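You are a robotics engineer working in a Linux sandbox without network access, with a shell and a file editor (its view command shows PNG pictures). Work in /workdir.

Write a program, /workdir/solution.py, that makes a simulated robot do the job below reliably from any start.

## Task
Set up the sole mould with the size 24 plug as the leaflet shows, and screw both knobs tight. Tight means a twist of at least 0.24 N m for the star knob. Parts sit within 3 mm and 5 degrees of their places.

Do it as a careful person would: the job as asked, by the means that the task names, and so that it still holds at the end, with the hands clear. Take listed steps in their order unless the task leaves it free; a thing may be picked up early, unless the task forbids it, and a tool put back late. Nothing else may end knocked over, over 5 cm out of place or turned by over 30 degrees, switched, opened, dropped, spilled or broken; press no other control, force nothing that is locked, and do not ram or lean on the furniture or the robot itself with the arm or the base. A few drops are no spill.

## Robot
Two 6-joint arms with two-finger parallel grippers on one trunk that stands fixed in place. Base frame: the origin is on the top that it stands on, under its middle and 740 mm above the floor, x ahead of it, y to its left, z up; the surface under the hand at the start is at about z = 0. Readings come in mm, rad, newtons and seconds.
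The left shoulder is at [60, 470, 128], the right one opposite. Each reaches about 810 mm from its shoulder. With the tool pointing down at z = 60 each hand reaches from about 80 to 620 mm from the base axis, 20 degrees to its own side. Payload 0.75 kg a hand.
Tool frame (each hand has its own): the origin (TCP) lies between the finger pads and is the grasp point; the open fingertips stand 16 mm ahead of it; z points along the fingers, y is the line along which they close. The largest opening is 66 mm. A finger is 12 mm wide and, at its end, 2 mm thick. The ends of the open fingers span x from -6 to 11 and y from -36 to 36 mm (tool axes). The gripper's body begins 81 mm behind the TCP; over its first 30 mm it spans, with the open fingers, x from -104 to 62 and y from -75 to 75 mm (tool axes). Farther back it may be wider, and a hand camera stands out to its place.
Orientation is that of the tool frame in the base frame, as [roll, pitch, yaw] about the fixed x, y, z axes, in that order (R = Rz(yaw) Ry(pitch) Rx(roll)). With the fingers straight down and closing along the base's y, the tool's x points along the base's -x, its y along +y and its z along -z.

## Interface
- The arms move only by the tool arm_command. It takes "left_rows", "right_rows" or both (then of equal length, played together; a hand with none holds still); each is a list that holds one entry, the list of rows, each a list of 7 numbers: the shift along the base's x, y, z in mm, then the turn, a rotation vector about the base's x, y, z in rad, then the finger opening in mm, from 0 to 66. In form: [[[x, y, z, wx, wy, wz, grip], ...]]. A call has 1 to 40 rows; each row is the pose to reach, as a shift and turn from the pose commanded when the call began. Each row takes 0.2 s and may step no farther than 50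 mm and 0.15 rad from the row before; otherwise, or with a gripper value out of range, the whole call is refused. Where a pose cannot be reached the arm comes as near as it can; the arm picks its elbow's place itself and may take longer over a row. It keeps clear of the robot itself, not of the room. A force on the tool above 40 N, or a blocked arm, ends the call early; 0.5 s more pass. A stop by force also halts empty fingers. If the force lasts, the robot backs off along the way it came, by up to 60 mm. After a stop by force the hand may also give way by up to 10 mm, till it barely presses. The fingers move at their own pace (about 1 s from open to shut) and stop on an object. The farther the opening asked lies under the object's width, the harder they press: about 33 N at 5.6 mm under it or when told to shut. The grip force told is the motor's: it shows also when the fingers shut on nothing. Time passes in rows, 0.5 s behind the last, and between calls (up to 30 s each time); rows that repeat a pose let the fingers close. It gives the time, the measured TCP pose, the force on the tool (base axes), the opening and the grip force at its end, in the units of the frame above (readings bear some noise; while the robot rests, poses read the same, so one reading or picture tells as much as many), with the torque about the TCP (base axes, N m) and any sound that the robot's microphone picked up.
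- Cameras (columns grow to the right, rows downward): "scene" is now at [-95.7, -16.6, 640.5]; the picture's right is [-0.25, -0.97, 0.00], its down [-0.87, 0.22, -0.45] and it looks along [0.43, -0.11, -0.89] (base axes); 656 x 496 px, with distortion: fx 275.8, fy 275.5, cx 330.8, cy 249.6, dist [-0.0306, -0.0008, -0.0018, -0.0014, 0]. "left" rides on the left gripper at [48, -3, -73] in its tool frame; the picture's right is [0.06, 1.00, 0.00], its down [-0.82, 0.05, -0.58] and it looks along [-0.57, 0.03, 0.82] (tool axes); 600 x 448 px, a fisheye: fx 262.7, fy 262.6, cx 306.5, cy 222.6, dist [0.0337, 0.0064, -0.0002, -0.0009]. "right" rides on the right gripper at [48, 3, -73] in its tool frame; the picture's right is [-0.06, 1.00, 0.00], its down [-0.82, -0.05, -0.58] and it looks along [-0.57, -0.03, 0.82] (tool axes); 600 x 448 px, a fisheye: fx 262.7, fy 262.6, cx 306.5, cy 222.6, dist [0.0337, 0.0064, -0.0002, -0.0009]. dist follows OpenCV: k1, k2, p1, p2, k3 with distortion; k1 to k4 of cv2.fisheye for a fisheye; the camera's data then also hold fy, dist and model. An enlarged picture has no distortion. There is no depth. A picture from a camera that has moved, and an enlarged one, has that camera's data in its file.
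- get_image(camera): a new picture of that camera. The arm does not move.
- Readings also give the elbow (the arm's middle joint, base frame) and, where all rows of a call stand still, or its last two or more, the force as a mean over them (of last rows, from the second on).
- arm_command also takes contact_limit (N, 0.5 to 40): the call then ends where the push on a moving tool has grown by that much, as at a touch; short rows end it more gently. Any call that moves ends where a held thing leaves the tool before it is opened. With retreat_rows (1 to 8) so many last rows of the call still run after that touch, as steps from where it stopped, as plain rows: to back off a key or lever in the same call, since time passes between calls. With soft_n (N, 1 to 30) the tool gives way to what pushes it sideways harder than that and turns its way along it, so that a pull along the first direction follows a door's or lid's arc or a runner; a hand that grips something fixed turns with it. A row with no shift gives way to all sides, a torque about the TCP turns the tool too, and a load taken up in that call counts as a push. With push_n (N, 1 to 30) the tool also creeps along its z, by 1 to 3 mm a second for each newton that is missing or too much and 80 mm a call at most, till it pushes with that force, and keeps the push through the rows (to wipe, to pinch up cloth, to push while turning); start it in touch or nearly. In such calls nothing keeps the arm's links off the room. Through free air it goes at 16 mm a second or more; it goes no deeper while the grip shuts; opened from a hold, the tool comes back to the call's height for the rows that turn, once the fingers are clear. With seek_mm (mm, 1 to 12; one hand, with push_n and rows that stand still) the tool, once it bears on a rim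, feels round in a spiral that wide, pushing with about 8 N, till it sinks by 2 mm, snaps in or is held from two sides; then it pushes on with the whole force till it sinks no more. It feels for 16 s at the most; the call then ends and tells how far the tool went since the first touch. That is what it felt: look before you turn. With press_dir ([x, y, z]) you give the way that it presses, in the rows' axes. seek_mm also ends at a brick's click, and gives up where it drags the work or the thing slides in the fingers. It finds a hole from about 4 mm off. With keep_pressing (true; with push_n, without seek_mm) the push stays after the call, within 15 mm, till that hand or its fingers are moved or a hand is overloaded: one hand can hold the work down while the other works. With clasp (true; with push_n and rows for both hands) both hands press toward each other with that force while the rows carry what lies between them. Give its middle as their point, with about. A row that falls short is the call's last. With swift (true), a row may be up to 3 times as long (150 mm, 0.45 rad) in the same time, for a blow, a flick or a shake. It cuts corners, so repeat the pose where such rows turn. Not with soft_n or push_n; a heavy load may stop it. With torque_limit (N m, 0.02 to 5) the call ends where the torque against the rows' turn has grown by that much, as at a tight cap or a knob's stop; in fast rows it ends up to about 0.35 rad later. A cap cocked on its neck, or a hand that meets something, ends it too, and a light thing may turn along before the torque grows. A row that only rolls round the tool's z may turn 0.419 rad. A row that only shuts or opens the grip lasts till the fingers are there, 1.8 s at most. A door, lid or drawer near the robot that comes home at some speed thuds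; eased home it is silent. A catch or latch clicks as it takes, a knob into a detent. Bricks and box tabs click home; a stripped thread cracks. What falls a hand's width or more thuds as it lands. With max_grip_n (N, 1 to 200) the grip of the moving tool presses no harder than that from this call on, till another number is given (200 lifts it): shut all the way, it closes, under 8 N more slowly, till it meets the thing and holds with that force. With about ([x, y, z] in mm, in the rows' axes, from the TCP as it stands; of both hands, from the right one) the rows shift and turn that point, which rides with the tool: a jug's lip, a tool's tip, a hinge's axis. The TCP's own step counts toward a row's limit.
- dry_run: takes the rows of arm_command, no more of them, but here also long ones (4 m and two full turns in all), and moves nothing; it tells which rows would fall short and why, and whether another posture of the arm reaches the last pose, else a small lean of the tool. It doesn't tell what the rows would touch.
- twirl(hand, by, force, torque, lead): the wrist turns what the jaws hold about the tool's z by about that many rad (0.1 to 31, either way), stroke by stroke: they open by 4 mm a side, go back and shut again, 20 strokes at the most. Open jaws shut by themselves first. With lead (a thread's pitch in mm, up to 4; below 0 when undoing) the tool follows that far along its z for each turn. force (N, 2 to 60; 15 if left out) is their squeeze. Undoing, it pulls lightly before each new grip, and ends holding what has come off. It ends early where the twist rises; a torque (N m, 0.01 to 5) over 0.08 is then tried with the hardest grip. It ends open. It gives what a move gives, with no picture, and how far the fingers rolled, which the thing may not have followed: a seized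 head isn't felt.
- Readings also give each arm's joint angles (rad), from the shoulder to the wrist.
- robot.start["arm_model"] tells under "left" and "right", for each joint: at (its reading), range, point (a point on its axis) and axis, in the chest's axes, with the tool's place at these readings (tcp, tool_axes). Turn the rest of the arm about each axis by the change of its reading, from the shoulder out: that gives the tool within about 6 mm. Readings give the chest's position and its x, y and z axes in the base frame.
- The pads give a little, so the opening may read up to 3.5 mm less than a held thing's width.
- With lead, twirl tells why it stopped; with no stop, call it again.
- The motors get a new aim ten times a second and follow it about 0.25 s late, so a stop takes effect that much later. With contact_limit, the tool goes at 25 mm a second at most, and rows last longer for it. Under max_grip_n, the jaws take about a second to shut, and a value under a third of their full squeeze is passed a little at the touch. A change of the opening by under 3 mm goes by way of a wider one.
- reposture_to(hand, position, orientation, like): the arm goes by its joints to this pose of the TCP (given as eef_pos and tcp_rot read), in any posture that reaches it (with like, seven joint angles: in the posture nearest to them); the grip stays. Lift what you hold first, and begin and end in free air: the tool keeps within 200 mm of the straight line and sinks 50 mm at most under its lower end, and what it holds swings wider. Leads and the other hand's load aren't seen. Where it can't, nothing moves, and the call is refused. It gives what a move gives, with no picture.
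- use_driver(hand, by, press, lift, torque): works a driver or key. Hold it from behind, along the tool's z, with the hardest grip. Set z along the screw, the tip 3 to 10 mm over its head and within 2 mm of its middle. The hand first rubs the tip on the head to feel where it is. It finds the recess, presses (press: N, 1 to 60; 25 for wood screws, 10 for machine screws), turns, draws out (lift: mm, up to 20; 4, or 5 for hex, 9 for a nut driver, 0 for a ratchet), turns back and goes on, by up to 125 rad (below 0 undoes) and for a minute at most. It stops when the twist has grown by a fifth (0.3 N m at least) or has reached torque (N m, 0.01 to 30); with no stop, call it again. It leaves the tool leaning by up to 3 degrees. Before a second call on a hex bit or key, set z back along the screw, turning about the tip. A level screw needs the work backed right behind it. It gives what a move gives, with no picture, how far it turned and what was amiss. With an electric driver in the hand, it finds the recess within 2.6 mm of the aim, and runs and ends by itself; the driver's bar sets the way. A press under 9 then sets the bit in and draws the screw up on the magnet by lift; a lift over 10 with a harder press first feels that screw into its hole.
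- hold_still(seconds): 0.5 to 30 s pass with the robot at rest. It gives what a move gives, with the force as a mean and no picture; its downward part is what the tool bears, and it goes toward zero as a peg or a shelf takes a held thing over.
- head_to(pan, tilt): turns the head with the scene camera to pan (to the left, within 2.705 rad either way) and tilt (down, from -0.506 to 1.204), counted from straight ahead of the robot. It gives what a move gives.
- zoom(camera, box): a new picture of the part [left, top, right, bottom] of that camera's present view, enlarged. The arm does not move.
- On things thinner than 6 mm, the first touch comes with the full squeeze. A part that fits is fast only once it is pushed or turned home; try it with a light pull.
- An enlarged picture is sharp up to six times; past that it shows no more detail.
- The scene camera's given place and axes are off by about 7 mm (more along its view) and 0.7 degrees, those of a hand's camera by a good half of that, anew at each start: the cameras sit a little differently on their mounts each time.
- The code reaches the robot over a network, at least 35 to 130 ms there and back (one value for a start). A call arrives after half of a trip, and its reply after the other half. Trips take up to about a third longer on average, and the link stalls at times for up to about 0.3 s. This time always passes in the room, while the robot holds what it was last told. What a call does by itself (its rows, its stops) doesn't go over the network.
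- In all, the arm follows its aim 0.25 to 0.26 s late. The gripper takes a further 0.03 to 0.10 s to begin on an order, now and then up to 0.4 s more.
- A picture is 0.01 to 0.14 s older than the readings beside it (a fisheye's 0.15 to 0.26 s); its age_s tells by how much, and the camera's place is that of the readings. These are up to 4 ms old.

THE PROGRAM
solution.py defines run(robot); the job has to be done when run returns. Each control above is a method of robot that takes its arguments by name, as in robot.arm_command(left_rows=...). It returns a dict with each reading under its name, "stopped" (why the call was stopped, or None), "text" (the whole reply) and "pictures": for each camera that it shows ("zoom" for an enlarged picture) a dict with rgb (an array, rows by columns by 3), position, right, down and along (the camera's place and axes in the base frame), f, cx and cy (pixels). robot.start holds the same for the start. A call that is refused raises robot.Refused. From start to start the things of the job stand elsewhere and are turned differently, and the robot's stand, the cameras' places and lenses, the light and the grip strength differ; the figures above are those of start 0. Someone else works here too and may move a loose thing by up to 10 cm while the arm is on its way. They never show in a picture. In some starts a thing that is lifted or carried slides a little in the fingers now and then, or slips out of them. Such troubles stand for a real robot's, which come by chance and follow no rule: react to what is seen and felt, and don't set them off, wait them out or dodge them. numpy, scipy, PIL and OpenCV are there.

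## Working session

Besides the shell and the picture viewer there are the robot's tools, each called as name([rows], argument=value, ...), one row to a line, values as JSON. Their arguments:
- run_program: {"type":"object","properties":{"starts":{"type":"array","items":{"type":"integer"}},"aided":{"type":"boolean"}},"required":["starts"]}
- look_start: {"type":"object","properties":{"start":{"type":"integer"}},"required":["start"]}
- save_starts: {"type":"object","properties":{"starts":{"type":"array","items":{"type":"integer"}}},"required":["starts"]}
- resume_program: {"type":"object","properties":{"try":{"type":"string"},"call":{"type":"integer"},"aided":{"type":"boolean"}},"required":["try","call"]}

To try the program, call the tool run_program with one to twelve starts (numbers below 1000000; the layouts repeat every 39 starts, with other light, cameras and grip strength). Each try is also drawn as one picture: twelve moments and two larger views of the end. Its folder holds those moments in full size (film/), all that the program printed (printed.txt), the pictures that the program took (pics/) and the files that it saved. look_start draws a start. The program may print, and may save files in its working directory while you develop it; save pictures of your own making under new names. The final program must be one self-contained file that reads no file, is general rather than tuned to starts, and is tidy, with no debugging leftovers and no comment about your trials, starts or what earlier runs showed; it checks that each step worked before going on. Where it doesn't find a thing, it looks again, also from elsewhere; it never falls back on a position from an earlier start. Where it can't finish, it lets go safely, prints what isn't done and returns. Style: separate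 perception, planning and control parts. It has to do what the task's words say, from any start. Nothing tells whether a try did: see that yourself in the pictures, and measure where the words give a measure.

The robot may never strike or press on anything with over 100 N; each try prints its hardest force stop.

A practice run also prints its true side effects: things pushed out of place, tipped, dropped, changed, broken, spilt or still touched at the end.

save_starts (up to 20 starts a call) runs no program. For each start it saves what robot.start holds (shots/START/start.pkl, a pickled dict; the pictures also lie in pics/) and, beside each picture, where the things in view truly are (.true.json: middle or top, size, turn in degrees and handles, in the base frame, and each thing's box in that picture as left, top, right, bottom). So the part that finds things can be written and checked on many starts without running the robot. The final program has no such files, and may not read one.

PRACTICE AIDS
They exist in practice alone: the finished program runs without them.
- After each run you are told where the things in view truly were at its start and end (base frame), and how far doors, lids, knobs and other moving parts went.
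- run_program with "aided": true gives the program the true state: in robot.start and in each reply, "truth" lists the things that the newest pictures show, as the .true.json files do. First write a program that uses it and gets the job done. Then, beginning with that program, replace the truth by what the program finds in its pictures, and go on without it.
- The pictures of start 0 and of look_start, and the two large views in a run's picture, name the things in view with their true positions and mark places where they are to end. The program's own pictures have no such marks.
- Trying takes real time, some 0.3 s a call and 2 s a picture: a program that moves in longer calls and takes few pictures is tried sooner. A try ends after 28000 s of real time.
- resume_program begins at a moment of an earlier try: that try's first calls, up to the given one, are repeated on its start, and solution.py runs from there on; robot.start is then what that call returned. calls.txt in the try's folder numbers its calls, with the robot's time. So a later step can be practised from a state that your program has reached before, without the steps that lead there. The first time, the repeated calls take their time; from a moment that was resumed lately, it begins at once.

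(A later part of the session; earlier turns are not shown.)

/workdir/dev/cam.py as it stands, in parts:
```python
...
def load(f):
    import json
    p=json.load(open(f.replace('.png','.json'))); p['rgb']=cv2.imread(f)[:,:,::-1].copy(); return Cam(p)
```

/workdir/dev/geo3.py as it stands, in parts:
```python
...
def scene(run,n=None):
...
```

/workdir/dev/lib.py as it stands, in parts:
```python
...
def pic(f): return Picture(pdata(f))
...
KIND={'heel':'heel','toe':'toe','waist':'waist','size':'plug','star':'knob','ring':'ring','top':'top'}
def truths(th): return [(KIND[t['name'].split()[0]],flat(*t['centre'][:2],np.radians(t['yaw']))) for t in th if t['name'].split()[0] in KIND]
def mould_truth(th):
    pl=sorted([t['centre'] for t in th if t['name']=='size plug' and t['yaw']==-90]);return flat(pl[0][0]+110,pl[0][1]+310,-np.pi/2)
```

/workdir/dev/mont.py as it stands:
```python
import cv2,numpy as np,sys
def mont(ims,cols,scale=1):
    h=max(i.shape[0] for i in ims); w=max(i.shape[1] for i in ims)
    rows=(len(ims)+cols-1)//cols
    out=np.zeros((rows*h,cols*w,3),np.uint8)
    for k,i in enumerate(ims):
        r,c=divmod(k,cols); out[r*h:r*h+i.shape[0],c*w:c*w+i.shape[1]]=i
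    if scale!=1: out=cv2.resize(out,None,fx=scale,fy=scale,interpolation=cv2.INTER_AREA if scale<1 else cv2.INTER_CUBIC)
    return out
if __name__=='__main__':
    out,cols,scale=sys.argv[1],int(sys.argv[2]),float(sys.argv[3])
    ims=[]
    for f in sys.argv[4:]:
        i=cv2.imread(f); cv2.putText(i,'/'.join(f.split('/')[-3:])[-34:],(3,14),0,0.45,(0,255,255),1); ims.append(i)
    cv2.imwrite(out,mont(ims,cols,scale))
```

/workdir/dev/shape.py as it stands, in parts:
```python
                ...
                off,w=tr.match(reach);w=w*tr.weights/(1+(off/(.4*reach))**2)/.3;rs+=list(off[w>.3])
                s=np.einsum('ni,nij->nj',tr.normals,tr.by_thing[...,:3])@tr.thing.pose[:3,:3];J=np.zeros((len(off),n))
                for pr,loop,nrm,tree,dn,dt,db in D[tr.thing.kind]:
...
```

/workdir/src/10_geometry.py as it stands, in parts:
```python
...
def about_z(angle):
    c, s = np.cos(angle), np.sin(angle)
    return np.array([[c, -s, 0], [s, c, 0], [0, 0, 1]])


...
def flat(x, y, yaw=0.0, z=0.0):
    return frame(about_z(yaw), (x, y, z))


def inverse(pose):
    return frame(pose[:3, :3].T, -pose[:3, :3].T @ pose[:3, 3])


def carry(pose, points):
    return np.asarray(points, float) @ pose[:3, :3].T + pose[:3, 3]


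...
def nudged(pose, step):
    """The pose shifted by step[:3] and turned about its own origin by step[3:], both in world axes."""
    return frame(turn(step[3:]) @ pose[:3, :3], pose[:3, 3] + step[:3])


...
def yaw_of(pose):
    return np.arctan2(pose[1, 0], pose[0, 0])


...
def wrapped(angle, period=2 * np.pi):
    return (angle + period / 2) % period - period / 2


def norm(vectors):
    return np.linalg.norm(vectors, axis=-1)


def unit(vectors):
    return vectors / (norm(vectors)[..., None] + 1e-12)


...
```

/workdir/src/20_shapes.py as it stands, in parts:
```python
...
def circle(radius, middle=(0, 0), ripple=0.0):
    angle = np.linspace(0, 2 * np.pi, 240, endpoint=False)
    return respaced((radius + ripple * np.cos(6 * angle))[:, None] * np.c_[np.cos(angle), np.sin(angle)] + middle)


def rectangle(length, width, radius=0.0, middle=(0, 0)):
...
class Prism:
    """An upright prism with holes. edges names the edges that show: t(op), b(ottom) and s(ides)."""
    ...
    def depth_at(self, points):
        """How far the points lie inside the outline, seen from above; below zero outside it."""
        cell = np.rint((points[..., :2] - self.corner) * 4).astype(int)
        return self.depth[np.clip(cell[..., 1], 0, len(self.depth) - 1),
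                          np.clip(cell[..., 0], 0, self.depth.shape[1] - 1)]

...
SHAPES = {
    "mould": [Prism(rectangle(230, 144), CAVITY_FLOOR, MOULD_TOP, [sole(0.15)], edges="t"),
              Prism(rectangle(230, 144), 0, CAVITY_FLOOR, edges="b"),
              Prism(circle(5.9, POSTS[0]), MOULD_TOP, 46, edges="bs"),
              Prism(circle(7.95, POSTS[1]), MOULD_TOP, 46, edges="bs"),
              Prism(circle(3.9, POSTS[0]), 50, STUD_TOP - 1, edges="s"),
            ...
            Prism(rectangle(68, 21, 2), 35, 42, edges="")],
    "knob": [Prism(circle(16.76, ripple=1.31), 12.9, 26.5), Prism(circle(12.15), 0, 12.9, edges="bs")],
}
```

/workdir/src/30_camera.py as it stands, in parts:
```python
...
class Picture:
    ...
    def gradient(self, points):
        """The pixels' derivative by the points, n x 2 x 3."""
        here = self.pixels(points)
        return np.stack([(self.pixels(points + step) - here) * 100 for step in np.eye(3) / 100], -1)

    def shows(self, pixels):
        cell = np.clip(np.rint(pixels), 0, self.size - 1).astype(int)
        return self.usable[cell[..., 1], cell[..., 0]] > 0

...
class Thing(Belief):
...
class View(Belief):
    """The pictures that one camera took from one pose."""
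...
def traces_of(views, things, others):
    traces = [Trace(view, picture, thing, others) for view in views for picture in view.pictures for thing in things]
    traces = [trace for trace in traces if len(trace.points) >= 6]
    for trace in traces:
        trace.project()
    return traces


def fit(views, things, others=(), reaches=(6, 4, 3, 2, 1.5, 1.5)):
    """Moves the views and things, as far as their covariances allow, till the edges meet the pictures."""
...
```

run_program(starts=[0,1,2,3,4,5,6,7,8,9,10,11], aided=true)

```text
start 0: the program ran to its end; ended at 22 s after 25 calls; force stops 0; side effects: none; picture: runs/011_start0/film.png
truly, at the start (base frame, mm): heel insert middle [117.0, -73.0, 8.0], turned -141.0 degrees; waist insert middle [257.0, 147.0, 8.0], turned 8.0 degrees; toe insert middle [79.0, 221.0, 8.0], turned 75.0 degrees; size plug middle [126.0, -267.0, 8.0], turned -141.0 degrees; ring plate middle [437.0, 267.0, 7.0], turned -6.0 degrees; top plate middle [338.0, -398.0, 22.0], turned -77.0 degrees; star knob middle [135.0, -171.0, 14.0], turned -150.0 degrees; star knob middle [184.0, -254.0, 14.0], turned -93.0 degrees; mould leaflet middle [512.0, -33.0, 133.0], turned -90.0 degrees; size plug middle [155.0, -380.0, 8.0], turned -90.0 degrees; size plug middle [210.0, -410.0, 8.0], turned -90.0 degrees
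truly, at the end (base frame, mm): heel insert middle [117.0, -73.0, 8.0], turned -141.0 degrees; waist insert middle [257.0, 147.0, 8.0], turned 8.0 degrees; toe insert middle [79.0, 221.0, 8.0], turned 75.0 degrees; size plug middle [126.0, -267.0, 8.0], turned -141.0 degrees; ring plate middle [437.0, 267.0, 7.0], turned -6.0 degrees; top plate middle [338.0, -398.0, 22.0], turned -77.0 degrees; star knob middle [135.0, -171.0, 14.0], turned -150.0 degrees; star knob middle [184.0, -254.0, 14.0], turned -93.0 degrees; size plug middle [210.0, -410.0, 8.0], turned -90.0 degrees; size plug middle [155.0, -380.0, 8.0], turned -90.0 degrees; sealed wax tin middle [545.0, -470.0, 30.0], turned -78.0 degrees; mould leaflet middle [512.0, -33.0, 133.0], turned -90.0 degrees

start 1: the program ran to its end; ended at 22 s after 25 calls; force stops 0; side effects: none; picture: runs/011_start1/film.png
truly, at the start (base frame, mm): heel insert middle [265.0, -113.0, 8.0], turned 106.0 degrees; waist insert middle [169.0, -33.0, 8.0], turned 169.0 degrees; toe insert middle [320.0, 354.0, 8.0], turned -79.0 degrees; size plug middle [187.0, -180.0, 8.0], turned -91.0 degrees; ring plate middle [311.0, 166.0, 7.0], turned -8.0 degrees; top plate middle [444.0, -366.0, 22.0], turned -102.0 degrees; star knob middle [487.0, -82.0, 14.0], turned 133.0 degrees; star knob middle [239.0, -258.0, 14.0], turned 121.0 degrees; mould leaflet middle [634.0, -70.0, 133.0], turned -90.0 degrees; size plug middle [255.0, -380.0, 8.0], turned -90.0 degrees; size plug middle [310.0, -410.0, 8.0], turned -90.0 degrees
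truly, at the end (base frame, mm): heel insert middle [265.0, -113.0, 8.0], turned 106.0 degrees; waist insert middle [169.0, -33.0, 8.0], turned 169.0 degrees; toe insert middle [320.0, 354.0, 8.0], turned -79.0 degrees; size plug middle [187.0, -180.0, 8.0], turned -91.0 degrees; ring plate middle [311.0, 166.0, 7.0], turned -8.0 degrees; top plate middle [444.0, -366.0, 22.0], turned -102.0 degrees; star knob middle [487.0, -82.0, 14.0], turned 133.0 degrees; star knob middle [239.0, -258.0, 14.0], turned 121.0 degrees; size plug middle [255.0, -380.0, 8.0], turned -90.0 degrees; size plug middle [310.0, -410.0, 8.0], turned -90.0 degrees

start 2: the program ran to its end; ended at 21 s after 25 calls; force stops 0; side effects: none; picture: runs/011_start2/film.png
truly, at the start (base frame, mm): heel insert middle [168.0, 269.0, 8.0], turned 59.0 degrees; waist insert middle [74.0, 322.0, 8.0], turned -78.0 degrees; toe insert middle [206.0, 134.0, 8.0], turned -176.0 degrees; size plug middle [207.0, -328.0, 8.0], turned 72.0 degrees; ring plate middle [429.0, 199.0, 7.0], turned 67.0 degrees; top plate middle [448.0, -440.0, 22.0], turned 180.0 degrees; star knob middle [316.0, -252.0, 14.0], turned 174.0 degrees; star knob middle [483.0, -237.0, 14.0], turned 114.0 degrees; mould leaflet middle [634.0, -70.0, 133.0], turned -90.0 degrees; size plug middle [255.0, -380.0, 8.0], turned -90.0 degrees; size plug middle [310.0, -410.0, 8.0], turned -90.0 degrees
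truly, at the end (base frame, mm): heel insert middle [168.0, 269.0, 8.0], turned 59.0 degrees; waist insert middle [74.0, 322.0, 8.0], turned -78.0 degrees; toe insert middle [206.0, 134.0, 8.0], turned -176.0 degrees; size plug middle [207.0, -328.0, 8.0], turned 72.0 degrees; ring plate middle [429.0, 199.0, 7.0], turned 67.0 degrees; top plate middle [448.0, -440.0, 22.0], turned 180.0 degrees; star knob middle [316.0, -252.0, 14.0], turned 174.0 degrees; star knob middle [483.0, -237.0, 14.0], turned 114.0 degrees; size plug middle [255.0, -380.0, 8.0], turned -90.0 degrees; size plug middle [310.0, -410.0, 8.0], turned -90.0 degrees

start 3: the program ran to its end; ended at 22 s after 25 calls; force stops 0; side effects: none; picture: runs/011_start3/film.png
truly, at the start (base frame, mm): heel insert middle [137.0, -94.0, 8.0], turned 144.0 degrees; waist insert middle [215.0, -42.0, 8.0], turned 172.0 degrees; toe insert middle [267.0, 187.0, 8.0], turned 67.0 degrees; size plug middle [91.0, -347.0, 8.0], turned 2.0 degrees; ring plate middle [291.0, 376.0, 7.0], turned -25.0 degrees; top plate middle [406.0, -382.0, 22.0], turned -143.0 degrees; star knob middle [371.0, -219.0, 14.0], turned -77.0 degrees; star knob middle [97.0, -218.0, 14.0], turned -69.0 degrees; mould leaflet middle [525.0, 38.0, 133.0], turned -90.0 degrees; size plug middle [205.0, -330.0, 8.0], turned -90.0 degrees; size plug middle [260.0, -360.0, 8.0], turned -90.0 degrees
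truly, at the end (base frame, mm): heel insert middle [137.0, -94.0, 8.0], turned 144.0 degrees; waist insert middle [215.0, -42.0, 8.0], turned 172.0 degrees; toe insert middle [267.0, 187.0, 8.0], turned 67.0 degrees; size plug middle [91.0, -347.0, 8.0], turned 2.0 degrees; ring plate middle [291.0, 376.0, 7.0], turned -25.0 degrees; top plate middle [406.0, -382.0, 22.0], turned -143.0 degrees; star knob middle [371.0, -219.0, 14.0], turned -77.0 degrees; star knob middle [97.0, -218.0, 14.0], turned -69.0 degrees; size plug middle [205.0, -330.0, 8.0], turned -90.0 degrees; size plug middle [260.0, -360.0, 8.0], turned -90.0 degrees; mould leaflet middle [525.0, 38.0, 133.0], turned -90.0 degrees; sealed wax tin middle [595.0, -420.0, 30.0], turned -78.0 degrees

start 4: the program ran to its end; ended at 22 s after 25 calls; force stops 0; side effects: none; picture: runs/011_start4/film.png
truly, at the start (base frame, mm): heel insert middle [139.0, -34.0, 8.0], turned -64.0 degrees; waist insert middle [57.0, 192.0, 8.0], turned -83.0 degrees; toe insert middle [337.0, 419.0, 8.0], turned -22.0 degrees; size plug middle [90.0, -116.0, 8.0], turned -161.0 degrees; ring plate middle [317.0, 222.0, 7.0], turned -176.0 degrees; top plate middle [409.0, -305.0, 22.0], turned 94.0 degrees; star knob middle [238.0, -189.0, 14.0], turned 170.0 degrees; star knob middle [89.0, -310.0, 14.0], turned 162.0 degrees; mould leaflet middle [552.0, 100.0, 133.0], turned -86.0 degrees; size plug middle [205.0, -330.0, 8.0], turned -90.0 degrees; size plug middle [260.0, -360.0, 8.0], turned -90.0 degrees
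truly, at the end (base frame, mm): heel insert middle [139.0, -34.0, 8.0], turned -64.0 degrees; waist insert middle [57.0, 192.0, 8.0], turned -83.0 degrees; toe insert middle [337.0, 419.0, 8.0], turned -22.0 degrees; size plug middle [90.0, -116.0, 8.0], turned -161.0 degrees; ring plate middle [317.0, 222.0, 7.0], turned -176.0 degrees; top plate middle [409.0, -305.0, 22.0], turned 94.0 degrees; star knob middle [238.0, -189.0, 14.0], turned 170.0 degrees; star knob middle [89.0, -310.0, 14.0], turned 162.0 degrees; size plug middle [205.0, -330.0, 8.0], turned -90.0 degrees; size plug middle [260.0, -360.0, 8.0], turned -90.0 degrees; mould leaflet middle [552.0, 100.0, 133.0], turned -86.0 degrees; sealed wax tin middle [595.0, -420.0, 30.0], turned -78.0 degrees

start 5: the program ran to its end; ended at 19 s after 25 calls; force stops 0; side effects: none; picture: runs/011_start5/film.png
truly, at the start (base frame, mm): heel insert middle [165.0, 14.0, 8.0], turned 140.0 degrees; waist insert middle [302.0, 319.0, 8.0], turned -2.0 degrees; toe insert middle [240.0, 517.0, 8.0], turned -157.0 degrees; size plug middle [254.0, -201.0, 8.0], turned -30.0 degrees; ring plate middle [500.0, 368.0, 7.0], turned -10.0 degrees; top plate middle [457.0, -343.0, 22.0], turned 119.0 degrees; star knob middle [110.0, -129.0, 14.0], turned -53.0 degrees; star knob middle [150.0, -331.0, 14.0], turned 159.0 degrees; size plug middle [310.0, -310.0, 8.0], turned -90.0 degrees; size plug middle [255.0, -280.0, 8.0], turned -90.0 degrees; sealed wax tin middle [645.0, -370.0, 30.0], turned -78.0 degrees
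truly, at the end (base frame, mm): heel insert middle [165.0, 14.0, 8.0], turned 140.0 degrees; waist insert middle [302.0, 319.0, 8.0], turned -2.0 degrees; toe insert middle [240.0, 517.0, 8.0], turned -157.0 degrees; size plug middle [254.0, -201.0, 8.0], turned -30.0 degrees; ring plate middle [500.0, 368.0, 7.0], turned -10.0 degrees; top plate middle [457.0, -343.0, 22.0], turned 119.0 degrees; star knob middle [110.0, -129.0, 14.0], turned -53.0 degrees; star knob middle [150.0, -331.0, 14.0], turned 159.0 degrees; size plug middle [255.0, -280.0, 8.0], turned -90.0 degrees; size plug middle [310.0, -310.0, 8.0], turned -90.0 degrees

start 6: the program ran to its end; ended at 19 s after 25 calls; force stops 0; side effects: none; picture: runs/011_start6/film.png
truly, at the start (base frame, mm): heel insert middle [202.0, 101.0, 8.0], turned 41.0 degrees; waist insert middle [184.0, 257.0, 8.0], turned 178.0 degrees; toe insert middle [230.0, 522.0, 8.0], turned 175.0 degrees; size plug middle [87.0, -358.0, 8.0], turned 14.0 degrees; ring plate middle [459.0, 413.0, 7.0], turned 34.0 degrees; top plate middle [438.0, -311.0, 22.0], turned 105.0 degrees; star knob middle [180.0, -74.0, 14.0], turned 43.0 degrees; star knob middle [393.0, -137.0, 14.0], turned -104.0 degrees; sealed wax tin middle [595.0, -370.0, 30.0], turned -78.0 degrees; size plug middle [260.0, -310.0, 8.0], turned -90.0 degrees; size plug middle [205.0, -280.0, 8.0], turned -90.0 degrees
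truly, at the end (base frame, mm): heel insert middle [202.0, 101.0, 8.0], turned 41.0 degrees; waist insert middle [184.0, 257.0, 8.0], turned 178.0 degrees; toe insert middle [230.0, 522.0, 8.0], turned 175.0 degrees; size plug middle [87.0, -358.0, 8.0], turned 14.0 degrees; ring plate middle [459.0, 413.0, 7.0], turned 34.0 degrees; top plate middle [438.0, -311.0, 22.0], turned 105.0 degrees; star knob middle [180.0, -74.0, 14.0], turned 43.0 degrees; star knob middle [393.0, -137.0, 14.0], turned -104.0 degrees; size plug middle [205.0, -280.0, 8.0], turned -90.0 degrees; size plug middle [260.0, -310.0, 8.0], turned -90.0 degrees; sealed wax tin middle [595.0, -370.0, 30.0], turned -78.0 degrees

start 7: the program ran to its end; ended at 22 s after 25 calls; force stops 0; side effects: none; picture: runs/011_start7/film.png
truly, at the start (base frame, mm): heel insert middle [209.0, 2.0, 8.0], turned -138.0 degrees; waist insert middle [237.0, 170.0, 8.0], turned 169.0 degrees; toe insert middle [117.0, 240.0, 8.0], turned -161.0 degrees; size plug middle [133.0, 13.0, 8.0], turned -50.0 degrees; ring plate middle [374.0, 404.0, 7.0], turned -18.0 degrees; top plate middle [422.0, -311.0, 22.0], turned -96.0 degrees; star knob middle [252.0, -368.0, 14.0], turned 128.0 degrees; star knob middle [449.0, -148.0, 14.0], turned -2.0 degrees; mould leaflet middle [616.0, 144.0, 133.0], turned -93.0 degrees; size plug middle [255.0, -280.0, 8.0], turned -90.0 degrees; size plug middle [310.0, -310.0, 8.0], turned -90.0 degrees
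truly, at the end (base frame, mm): heel insert middle [209.0, 2.0, 8.0], turned -138.0 degrees; waist insert middle [237.0, 170.0, 8.0], turned 169.0 degrees; toe insert middle [117.0, 240.0, 8.0], turned -161.0 degrees; size plug middle [133.0, 13.0, 8.0], turned -50.0 degrees; ring plate middle [374.0, 404.0, 7.0], turned -18.0 degrees; top plate middle [422.0, -311.0, 22.0], turned -96.0 degrees; star knob middle [252.0, -368.0, 14.0], turned 128.0 degrees; star knob middle [449.0, -148.0, 14.0], turned -2.0 degrees; size plug middle [255.0, -280.0, 8.0], turned -90.0 degrees; size plug middle [310.0, -310.0, 8.0], turned -90.0 degrees; mould leaflet middle [616.0, 144.0, 133.0], turned -93.0 degrees

start 8: the program ran to its end; ended at 22 s after 25 calls; force stops 0; side effects: none; picture: runs/011_start8/film.png
truly, at the start (base frame, mm): heel insert middle [197.0, -150.0, 8.0], turned 30.0 degrees; waist insert middle [467.0, 119.0, 8.0], turned 39.0 degrees; toe insert middle [105.0, 150.0, 8.0], turned 157.0 degrees; size plug middle [106.0, -281.0, 8.0], turned -7.0 degrees; ring plate middle [356.0, 338.0, 7.0], turned -32.0 degrees; top plate middle [337.0, -535.0, 22.0], turned -158.0 degrees; star knob middle [228.0, -18.0, 14.0], turned -13.0 degrees; star knob middle [435.0, -227.0, 14.0], turned 80.0 degrees; mould leaflet middle [620.0, -8.0, 133.0], turned -89.0 degrees; size plug middle [255.0, -380.0, 8.0], turned -90.0 degrees; size plug middle [310.0, -410.0, 8.0], turned -90.0 degrees
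truly, at the end (base frame, mm): heel insert middle [197.0, -150.0, 8.0], turned 30.0 degrees; waist insert middle [467.0, 119.0, 8.0], turned 39.0 degrees; toe insert middle [105.0, 150.0, 8.0], turned 157.0 degrees; size plug middle [106.0, -281.0, 8.0], turned -7.0 degrees; ring plate middle [356.0, 338.0, 7.0], turned -32.0 degrees; top plate middle [337.0, -535.0, 22.0], turned -158.0 degrees; star knob middle [228.0, -18.0, 14.0], turned -13.0 degrees; star knob middle [435.0, -227.0, 14.0], turned 80.0 degrees; size plug middle [255.0, -380.0, 8.0], turned -90.0 degrees; size plug middle [310.0, -410.0, 8.0], turned -90.0 degrees

start 9: the program ran to its end; ended at 22 s after 25 calls; force stops 0; side effects: none; picture: runs/011_start9/film.png
truly, at the start (base frame, mm): heel insert middle [159.0, 135.0, 8.0], turned -58.0 degrees; waist insert middle [163.0, 2.0, 8.0], turned 43.0 degrees; toe insert middle [433.0, 373.0, 8.0], turned 70.0 degrees; size plug middle [374.0, -308.0, 8.0], turned -8.0 degrees; ring plate middle [381.0, 199.0, 7.0], turned 176.0 degrees; top plate middle [127.0, -221.0, 22.0], turned 135.0 degrees; star knob middle [477.0, -24.0, 14.0], turned -69.0 degrees; star knob middle [298.0, -482.0, 14.0], turned 150.0 degrees; mould leaflet middle [634.0, -70.0, 133.0], turned -90.0 degrees; size plug middle [255.0, -380.0, 8.0], turned -90.0 degrees
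truly, at the end (base frame, mm): heel insert middle [159.0, 135.0, 8.0], turned -58.0 degrees; waist insert middle [163.0, 2.0, 8.0], turned 43.0 degrees; toe insert middle [433.0, 373.0, 8.0], turned 70.0 degrees; size plug middle [374.0, -308.0, 8.0], turned -8.0 degrees; ring plate middle [381.0, 199.0, 7.0], turned 176.0 degrees; top plate middle [127.0, -221.0, 22.0], turned 135.0 degrees; star knob middle [477.0, -24.0, 14.0], turned -69.0 degrees; star knob middle [298.0, -482.0, 14.0], turned 150.0 degrees; size plug middle [255.0, -380.0, 8.0], turned -90.0 degrees; size plug middle [310.0, -410.0, 8.0], turned -90.0 degrees

start 10: the program ran to its end; ended at 21 s after 25 calls; force stops 0; side effects: none; picture: runs/011_start10/film.png
truly, at the start (base frame, mm): heel insert middle [60.0, 107.0, 8.0], turned 16.0 degrees; waist insert middle [234.0, 52.0, 8.0], turned -128.0 degrees; toe insert middle [305.0, 245.0, 8.0], turned -80.0 degrees; size plug middle [466.0, -361.0, 8.0], turned 7.0 degrees; ring plate middle [429.0, 187.0, 7.0], turned -97.0 degrees; top plate middle [175.0, -158.0, 22.0], turned -95.0 degrees; star knob middle [286.0, -322.0, 14.0], turned 117.0 degrees; star knob middle [467.0, -505.0, 14.0], turned 66.0 degrees; mould leaflet middle [630.0, -90.0, 133.0], turned -91.0 degrees; size plug middle [255.0, -380.0, 8.0], turned -90.0 degrees; size plug middle [310.0, -410.0, 8.0], turned -90.0 degrees
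truly, at the end (base frame, mm): heel insert middle [60.0, 107.0, 8.0], turned 16.0 degrees; waist insert middle [234.0, 52.0, 8.0], turned -128.0 degrees; toe insert middle [305.0, 245.0, 8.0], turned -80.0 degrees; size plug middle [466.0, -361.0, 8.0], turned 7.0 degrees; ring plate middle [429.0, 187.0, 7.0], turned -97.0 degrees; top plate middle [175.0, -158.0, 22.0], turned -95.0 degrees; star knob middle [286.0, -322.0, 14.0], turned 117.0 degrees; star knob middle [467.0, -505.0, 14.0], turned 66.0 degrees; size plug middle [255.0, -380.0, 8.0], turned -90.0 degrees; size plug middle [310.0, -410.0, 8.0], turned -90.0 degrees

start 11: the program ran to its end; ended at 20 s after 25 calls; force stops 0; side effects: none; picture: runs/011_start11/film.png
truly, at the start (base frame, mm): heel insert middle [402.0, 225.0, 8.0], turned 45.0 degrees; waist insert middle [171.0, 2.0, 8.0], turned -136.0 degrees; toe insert middle [213.0, 229.0, 8.0], turned -121.0 degrees; size plug middle [99.0, 28.0, 8.0], turned -67.0 degrees; ring plate middle [356.0, 448.0, 7.0], turned -29.0 degrees; top plate middle [403.0, -266.0, 22.0], turned -1.0 degrees; star knob middle [115.0, -196.0, 14.0], turned -35.0 degrees; star knob middle [279.0, -148.0, 14.0], turned -96.0 degrees; sealed wax tin middle [595.0, -370.0, 30.0], turned -78.0 degrees; size plug middle [260.0, -310.0, 8.0], turned -90.0 degrees; size plug middle [205.0, -280.0, 8.0], turned -90.0 degrees
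truly, at the end (base frame, mm): heel insert middle [402.0, 225.0, 8.0], turned 45.0 degrees; waist insert middle [171.0, 2.0, 8.0], turned -136.0 degrees; toe insert middle [213.0, 229.0, 8.0], turned -121.0 degrees; size plug middle [99.0, 28.0, 8.0], turned -67.0 degrees; ring plate middle [356.0, 448.0, 7.0], turned -29.0 degrees; top plate middle [403.0, -266.0, 22.0], turned -1.0 degrees; star knob middle [115.0, -196.0, 14.0], turned -35.0 degrees; star knob middle [279.0, -148.0, 14.0], turned -96.0 degrees; size plug middle [205.0, -280.0, 8.0], turned -90.0 degrees; size plug middle [260.0, -310.0, 8.0], turned -90.0 degrees; sealed wax tin middle [595.0, -370.0, 30.0], turned -78.0 degrees
```

```bash
cd /workdir; export OMP_NUM_THREADS=1 OPENBLAS_NUM_THREADS=1; cat > dev/col.py <<'E'
from lib import *
tiles={}
for s in range(39):
    p=pic(f'shots/{s}/pics/000_scene.png');th=json.load(open(f'shots/{s}/pics/000_scene.true.json'))['things']
    for t in th:
        k=KIND.get(t['name'].split()[0])
        if k in('heel','toe','waist','knob','plug') and 'box' in t:
            b=t['box'];c=((b[0]+b[2])/2,(b[1]+b[3])/2)
            r=20 if k in('heel','toe','waist') else 10
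            im=cv2.getRectSubPix(p.rgb[:,:,::-1].copy(),(2*r,2*r),c);tiles.setdefault(k,[]).append(cv2.resize(im,(60,60),interpolation=cv2.INTER_CUBIC))
cv2.imwrite('tmp/m.png',np.concatenate([mont(v[:78],26) for v in tiles.values()]))
ims=[]
for s in range(12):
    fs=sorted(glob.glob(f'runs/011_start{s}/pics/*.png'))[3:]
    ims+=[cv2.resize(cv2.imread(f)[100:400,178:478],(130,130),interpolation=cv2.INTER_AREA) for f in fs if 'zoom' in f][:11]
cv2.imwrite('tmp/m2.png',mont(ims,11))
E
python3 dev/col.py
```

```text
(no output)
```

View /workdir/tmp/m.png

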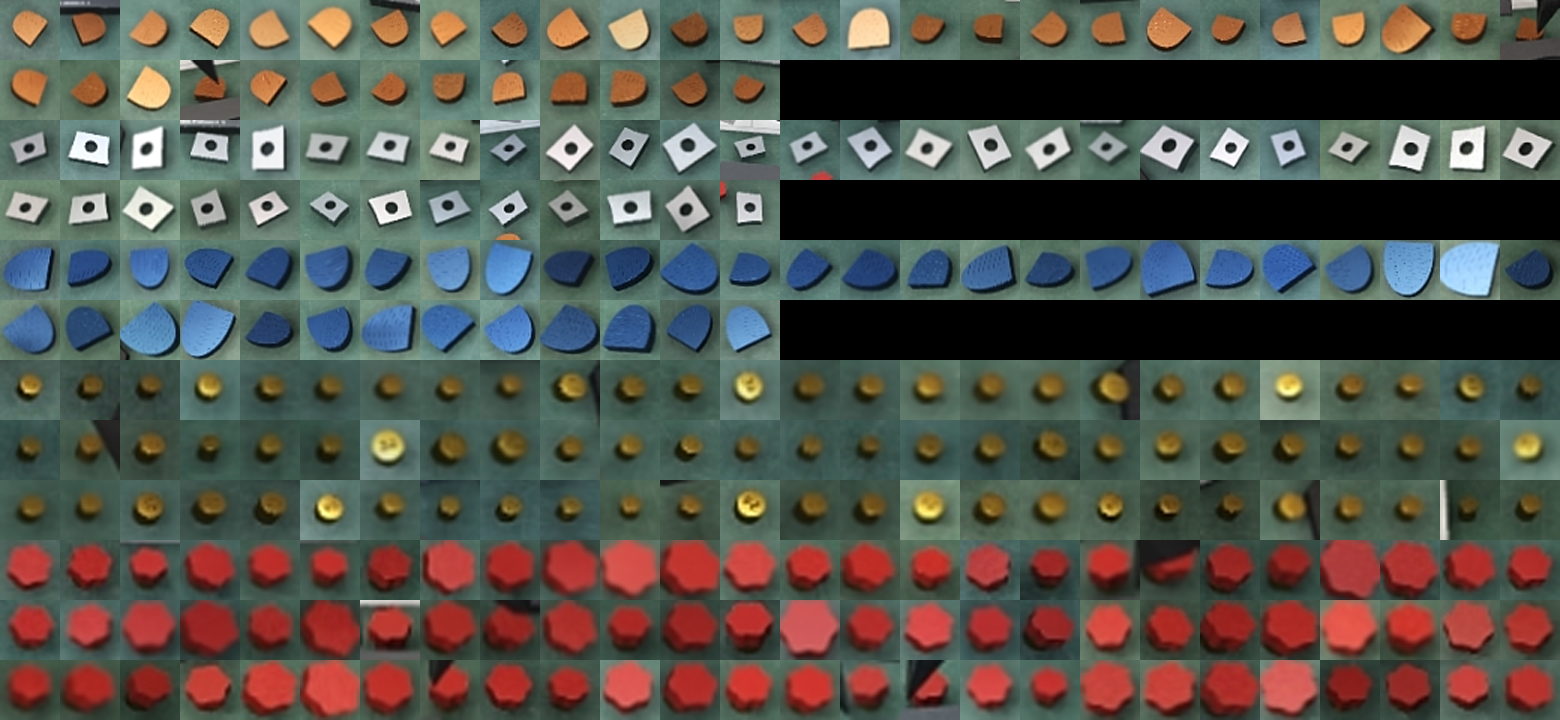

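View /workdir/tmp/m2.png

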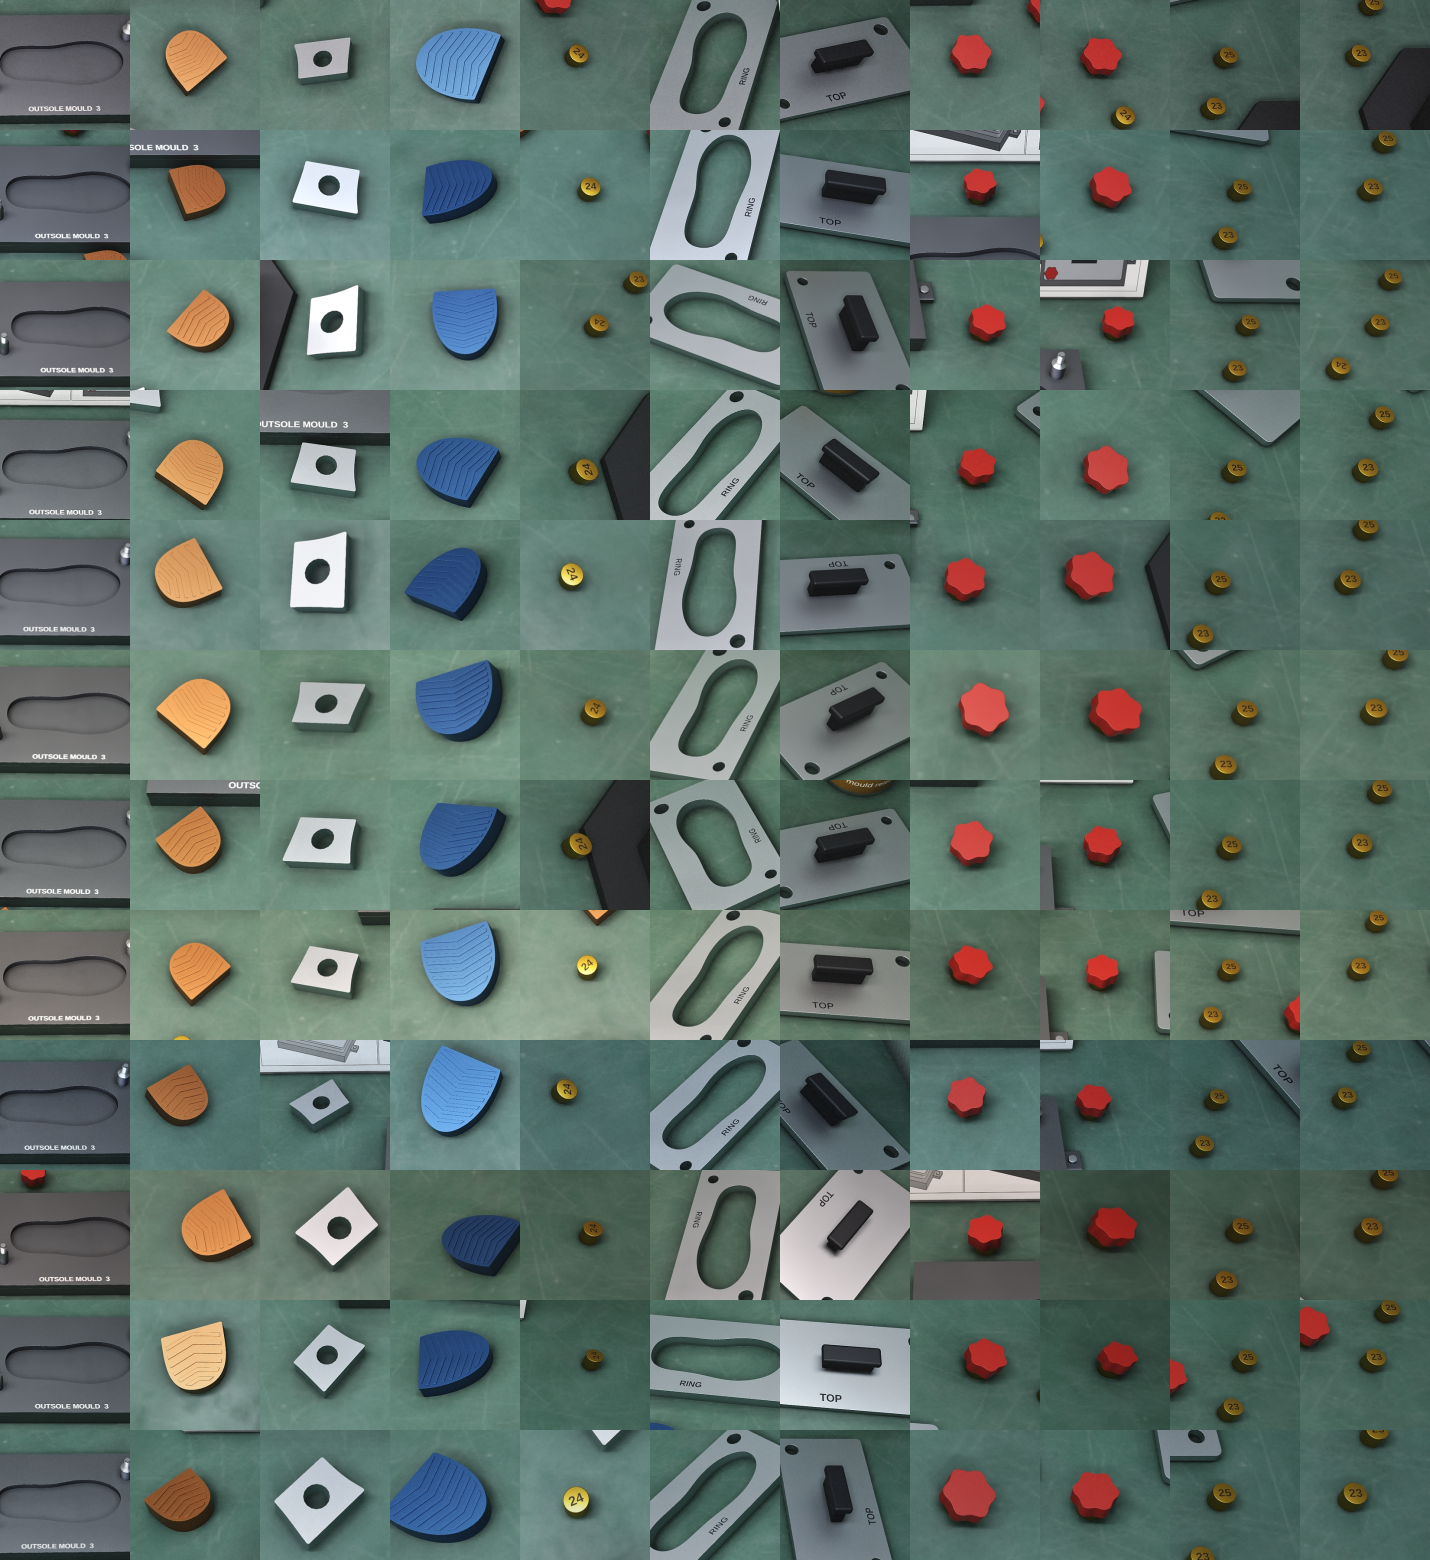

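```bash
cd /workdir; export OMP_NUM_THREADS=1 OPENBLAS_NUM_THREADS=1; cat > src/33_search.py <<'E'
# ---- Searching ----

RANDOM = np.random.default_rng(0)


def edge_field(colours):
    """Each pixel's edge as a vector at twice the angle of its normal, of length one where the edge is clear."""
    dx, dy = cv2.Sobel(colours, cv2.CV_32F, 1, 0) / 8, cv2.Sobel(colours, cv2.CV_32F, 0, 1) / 8
    field = np.dstack([(dx * dx - dy * dy).sum(-1), 2 * (dx * dy).sum(-1)])
    size = norm(field)
    strength = np.clip((np.sqrt(size) / (40 + colours.mean(-1)) - 0.015) / 0.07, 0, 1)
    return field * (strength / (size + 1e-6))[..., None]


def doubled(normals):
    x, y = np.moveaxis(normals, -1, 0)
    return np.stack([x * x - y * y, 2 * x * y], -1)


def align(item, view, things, others=(), widen=1.0):
    """Tries many poses of the view or of one thing, spread by its covariance, and moves it to the best."""
    picture = view.pictures[0]
    field = edge_field(picture.smooth) * picture.usable[..., None]
    for cov in (item.cov * widen ** 2, item.cov * widen ** 2 / 16):
        traces = traces_of([View([picture], view.pose)], things, list(things) + list(others))
        if not traces:
            return
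        pixels, normals, weights, slopes = (
            np.concatenate([getattr(trace, name) for trace in traces])
            for name in ("pixels", "normals", "weights", "by_view" if item is view else "by_thing"))
        chosen = RANDOM.choice(len(pixels), min(len(pixels), 200), replace=False)
        pixels, slopes = pixels[chosen], slopes[chosen].reshape(-1, 6)
        wanted = doubled(normals[chosen]) * weights[chosen, None] / weights[chosen].sum()
        information = np.linalg.inv(cov + np.diag([1e-4] * 3 + [1e-8] * 3))
        leverage = slopes.T @ slopes / len(chosen)
        stray = np.sqrt(np.trace(leverage @ cov))
        steps = RANDOM.multivariate_normal(np.zeros(6), cov * 1.3, int(np.clip(20 * stray ** 2, 500, 20000)))
        for blur in np.geomspace(np.clip(stray / 8, 1, 5), 0.8, 4):
            blurred = cv2.GaussianBlur(field, (0, 0), blur)
            at = (pixels + (steps @ slopes.T).reshape(len(steps), -1, 2)).astype(np.float32)
            score = cv2.remap(blurred, at, None, cv2.INTER_LINEAR).reshape(len(steps), -1) @ wanted.ravel()
            score -= 0.003 * np.sum(steps @ information * steps, 1)
            best = steps[np.argsort(-score)[:len(steps) // 40]]
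            scatter = np.linalg.inv(4 * information + 4 * leverage / blur ** 2)
            steps = np.r_[best, np.repeat(best, 19, 0)
                          + RANDOM.multivariate_normal(np.zeros(6), scatter, 19 * len(best))]
        item.pose = nudged(item.pose, best[0])


HUES = {"heel": (27, 14), "toe": (212, 20), "plug": (47, 14), "knob": (0, 14)}
TABLE_TINT = np.array([0.78, 1.0, 0.92])


def likeness(colours, kind, table):
    """How well the colours suit a kind of thing, from 0 to 1, in the light that gives the table its colour."""
    colours = (colours * TABLE_TINT / table).astype(np.float32)
    hue, saturation, value = np.moveaxis(cv2.cvtColor(colours, cv2.COLOR_RGB2HSV), -1, 0)
    if kind in HUES:
        middle, width = HUES[kind]
        return np.clip(2.5 - 2 * abs(wrapped(hue - middle, 360)) / width, 0, 1) * np.clip(saturation / 0.1 - 1.5, 0, 1)
    green = (colours[..., 1] - (colours[..., 0] + colours[..., 2]) / 2) / (value + 0.02)
    if kind == "table":
        return np.clip(green / 0.04 - 1, 0, 1) * np.clip(value / 0.1 - 3, 0, 1) * (abs(hue - 155) < 50)
    darkest = {"leaflet": 1.25, "waist": 0.8}.get(kind, 0.3)
    return np.clip(2.4 - green / 0.05, 0, 1) * np.clip(4 - saturation / 0.1, 0, 1) * np.clip((value - darkest) / 0.2, 0, 1)


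def template(prism, yaw, cell, half):
    """The outline's edges and, as a third layer, its inside against the ground around it."""
    steps = cell * np.arange(-half, half + 1)
    depth = prism.depth_at(np.dstack(np.meshgrid(steps, steps)) @ about_z(yaw)[:2, :2])
    band = np.exp(-0.5 * (depth / (0.7 * cell)) ** 2)
    edges = doubled(unit(np.dstack(np.gradient(depth)[::-1]))) * band[..., None] / band.sum()
    inside, around = depth > 1, (depth < -2) & (depth > -9)
    return np.dstack([edges, 0.6 * (inside / inside.sum() - around / around.sum())]).astype(np.float32)


def plane_pixels(view, picture, xs, ys, height):
    points = np.dstack([*np.meshgrid(xs, ys), np.full((len(ys), len(xs)), height)])
    return picture.pixels(carry(inverse(view.pose), points))


def locate(view, picture, kind, middle, reach, cell, table=None, level=0.0, turns=(0, np.pi), apart=25.0):
    """Yields poses of an upright thing within reach of middle and within a range of turns, the best first."""
    prism = SHAPES[kind][0]
    radius = norm(prism.loops[0][0]).max()
    half = int((radius + 9) / cell)
    xs, ys = (centre + cell * np.arange(-count - half, count + half + 1)
              for centre, count in zip(middle, (np.broadcast_to(reach, 2) / cell).astype(int)))
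    pixels = plane_pixels(view, picture, xs, ys, level + prism.top)
    colours = picture.colours(pixels)
    layers = np.dstack([edge_field(colours), 0 * colours[..., 0] if table is None else likeness(colours, kind, table)])
    layers = (layers * picture.shows(pixels)[..., None]).astype(np.float32)
    span = min(turns[1], PERIOD.get(kind, 2 * np.pi) / 2)
    yaws = turns[0] + np.linspace(-span, span, int(np.ceil(span * radius / cell)) + 1)
    best, which = np.full((len(ys) - 2 * half, len(xs) - 2 * half), -1, np.float32), 0
    for k, yaw in enumerate(yaws):
        score = cv2.matchTemplate(layers, template(prism, yaw, cell, half), cv2.TM_CCORR)
        best, which = np.maximum(best, score), np.where(score > best, k, which)
    while best.max() > 0.15:
        row, column = np.unravel_index(best.argmax(), best.shape)
        yield flat(xs[column + half], ys[row + half], yaws[which[row, column]], level), float(best.max())
        cv2.circle(best, (int(column), int(row)), int(apart / cell), 0, -1)


E
python3 - <<'E'
import re
s=open('src/20_shapes.py').read()
s=s.replace('''    "knob": [Prism(circle(16.76, ripple=1.31), 12.9, 26.5), Prism(circle(12.15), 0, 12.9, edges="bs")],
}
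''','''    "knob": [Prism(circle(16.76, ripple=1.31), 12.9, 26.5), Prism(circle(12.15), 0, 12.9, edges="bs")],
    "leaflet": [Prism(rectangle(24, 420), 0, 6, edges="")],
}
PERIOD = {"plug": 0.0, "knob": np.pi / 3}
''')
open('src/20_shapes.py','w').write(s)
E
cat > dev/s1.py <<'E'
from lib import *
import time,itertools
cv2.setNumThreads(1)
for s in map(int,sys.argv[1:]):
    fs=sorted(glob.glob(f'runs/011_start{s}/pics/*.png'))[3:];th,reps,st=pickle.load(open(f'runs/011_start{s}/d.pkl','rb'))
    p=pic(fs[0]);v=View([p],p.reported);T=truths(th)+[('mould',mould_truth(th))]+[('leaflet',flat(*t['centre'][:2])) for t in th if 'leaf' in t['name']]
    tab=np.median(p.colours(plane_pixels(v,p,np.arange(80,500,10.),np.arange(-350,350,10.),0)).reshape(-1,3),0)
    out=[];t0=time.time()
    for k,cell in (('leaflet',5),('mould',4),('ring',4),('top',4),('heel',3),('toe',3),('waist',2.5),('knob',2.5),('plug',2)):
        c=list(itertools.islice(locate(v,p,k,(300,0),(400,680),cell,tab,turns=(0,.7) if k=='leaflet' else (0,np.pi)),5 if k=='plug' else 4 if k=='knob' else 3))
        if k=='leaflet': out.append('L %s %.0f %.2f %.2f %s'%(c[0][0][:2,3],np.degrees(yaw_of(c[0][0])),c[0][1],c[1][1],[q[:2,3] for kk,q in T if kk==k]));continue
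        out.append(k+' '+' '.join('%s%.2f'%('*' if any(kk==k and norm(q[:2,3]-P[:2,3])<30 for kk,q in T) else '',sc) for P,sc in c))
    print(s,'%.0fs'%(time.time()-t0),' | '.join(out))
E
python3 dev/s1.py 0 1 2 3 4 5 & python3 dev/s1.py 6 7 8 9 10 11; wait
```

```text
6 10s L [500.  35.] 0 0.90 0.79 [] | mould *1.02 0.92 *0.64 | ring *1.50 1.04 *0.90 | top *1.39 1.24 0.85 | heel *1.52 0.93 0.79 | toe *1.29 *0.81 0.75 | waist *1.51 0.80 0.78 | knob *1.47 *1.36 0.68 0.66 | plug *1.52 *1.47 *1.45 1.21 0.97
7 10s L [530. 150.] -3 0.99 0.86 [] | mould *1.01 0.88 *0.62 | ring *1.37 0.96 *0.78 | top *1.37 1.21 0.79 | heel *1.53 0.88 0.78 | toe *1.46 0.74 0.68 | waist *1.51 0.78 0.76 | knob *1.30 *1.28 0.66 0.63 | plug *1.48 *1.47 *1.45 0.98 0.97
8 9s L [535.   0.] 0 0.92 0.82 [] | mould *0.99 0.83 0.67 | ring *1.43 0.85 0.77 | top 1.31 *1.29 *0.73 | heel *1.52 0.87 0.79 | toe *1.45 0.74 0.71 | waist *1.51 0.78 0.75 | knob *1.46 *1.32 0.71 0.68 | plug *1.52 *1.45 *1.43 0.98 0.97
9 9s L [545. -80.] 0 0.92 0.80 [] | mould *1.06 0.80 0.66 | ring *1.43 0.93 *0.80 | top *1.34 1.27 0.84 | heel *1.53 0.80 0.77 | toe *1.39 0.89 0.71 | waist *1.49 0.84 0.77 | knob *1.34 *1.33 0.72 0.65 | plug *1.46 *1.41 *1.40 0.98 0.98
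10 9s L [ 555. -100.] -3 0.88 0.85 [] | mould *1.04 0.92 *0.66 | ring *1.44 0.97 *0.82 | top *1.32 1.11 *0.79 | heel *1.49 0.77 0.77 | toe *1.31 0.70 0.66 | waist *1.48 0.79 0.79 | knob *1.34 *1.27 0.71 0.70 | plug *1.47 *1.40 *1.33 0.98 0.98
11 8s L [495.  45.] 0 0.92 0.82 [] | mould *1.04 0.94 *0.64 | ring *1.49 1.03 0.76 | top *1.44 1.22 0.81 | heel *1.46 0.90 0.80 | toe *1.44 0.81 0.77 | waist *1.51 0.81 0.78 | knob *1.49 *1.43 0.64 0.64 | plug *1.53 *1.53 *1.46 1.26 0.98
0 12s L [435. -25.] 0 0.91 0.83 [] | mould *1.05 0.80 *0.62 | ring *1.42 1.03 *0.78 | top *1.39 1.18 0.86 | heel *1.54 0.84 0.75 | toe *1.44 *0.81 0.75 | waist *1.48 0.80 0.70 | knob *1.50 *1.44 0.69 0.68 | plug *1.54 *1.49 *1.47 1.36 1.21
1 11s L [565. -75.] 0 0.91 0.82 [] | mould *1.03 0.95 *0.63 | ring *1.39 0.96 *0.85 | top *1.29 1.10 *0.76 | heel *1.36 0.84 0.77 | toe *1.27 0.76 *0.72 | waist *1.47 0.81 0.79 | knob *1.40 *1.30 0.72 0.71 | plug *1.53 *1.42 *1.35 0.98 0.97
2 8s L [550. -80.] 0 0.90 0.80 [] | mould *1.05 0.92 *0.68 | ring *1.45 1.03 0.80 | top *1.38 1.21 0.79 | heel *1.48 0.80 0.78 | toe *1.39 0.83 0.75 | waist *1.47 0.81 0.72 | knob *1.32 *1.26 0.72 0.71 | plug *1.48 *1.44 *1.42 0.98 0.97
3 10s L [425.  40.] 0 0.90 0.79 [] | mould *1.07 0.92 *0.71 | ring *1.44 0.91 0.79 | top *1.35 1.25 0.79 | heel *1.51 0.83 0.79 | toe *1.42 0.72 0.70 | waist *1.54 0.78 0.77 | knob *1.43 *1.35 0.63 0.61 | plug *1.50 *1.49 *1.42 1.33 1.19
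4 9s L [470. 105.] 3 0.97 0.84 [] | mould *1.06 0.94 0.66 | ring *1.52 1.02 *0.81 | top *1.43 1.25 0.82 | heel *1.55 0.81 0.78 | toe *1.37 *0.80 0.70 | waist *1.52 0.82 0.74 | knob *1.47 *1.42 0.64 0.62 | plug *1.52 *1.50 *1.50 1.22 0.99
5 10s L [540.  30.] 0 0.91 0.82 [] | mould 1.01 *0.93 0.67 | ring *1.38 1.04 *0.87 | top *1.35 1.04 *0.81 | heel *1.57 0.82 0.79 | toe *1.32 *0.84 0.76 | waist *1.54 0.80 0.78 | knob *1.47 *1.35 0.70 0.69 | plug *1.54 *1.52 *1.47 0.99 0.97
```

```bash
cd /workdir; export OMP_NUM_THREADS=1 OPENBLAS_NUM_THREADS=1; cat > dev/dig.py <<'E'
from lib import *
cv2.setNumThreads(1)
pose,_=pickle.load(open('runs/009_start7/scene.pkl','rb'));p=pic('runs/009_start7/pics/009_scene.png')
from scipy.optimize import least_squares
for uv,z in (((193,78.5),265),((355.5,80),265),((211,192),5),((351,196),5)):
    print(least_squares(lambda x:p.pixels(carry(inverse(pose),[*x,z]))-uv,[500,0]).x)
acc={};raw=[]
for s in range(12):
    fs=sorted(glob.glob(f'runs/011_start{s}/pics/*.png'))[3:];th,reps,st=pickle.load(open(f'runs/011_start{s}/d.pkl','rb'))
    T=truths(th);pl=sorted(q[0,3] for k,q in T if k=='plug' and abs(yaw_of(q)+np.pi/2)<1e-6)
    for (k,q),f in zip(T,fs[2:]):
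        if k!='plug': continue
        z=pic(f);v=View([z],z.reported);P,sc=next(locate(v,z,k,q[:2,3],25,.6));t=Thing(k,flat(*P[:2,3],yaw_of(q)),[2,2,0,0,0,0]);fit([v],[t],reaches=(3,2,1.5))
        n=24 if abs(yaw_of(q)+np.pi/2)>1e-6 else 23+2*pl.index(q[0,3])
        a=np.arange(-9,9.01,.05);X,Y=np.meshgrid(a,-a);im=z.colours(z.pixels(carry(inverse(v.pose)@t.pose,np.dstack([X,Y,X*0+15.4]))))
        g=im[...,:2].mean(-1);acc.setdefault(n,[]).append(g/np.median(g[60:-60,60:-60]))
ims=[]
for n in (23,24,25):
    im=cv2.cvtColor(np.clip((np.median(acc[n],0)-.4)*350,0,255).astype('u1'),cv2.COLOR_GRAY2BGR)
    im[20::40,::4]=(0,0,255);im[::4,20::40]=(0,0,255);ims.append(im)
cv2.imwrite('tmp/m.png',mont(ims,3,1.3))
E
python3 dev/dig.py
```

```text
[678.2  348.06]
[660.18 -67.1 ]
[530.49 357.45]
[509.34 -62.07]
```

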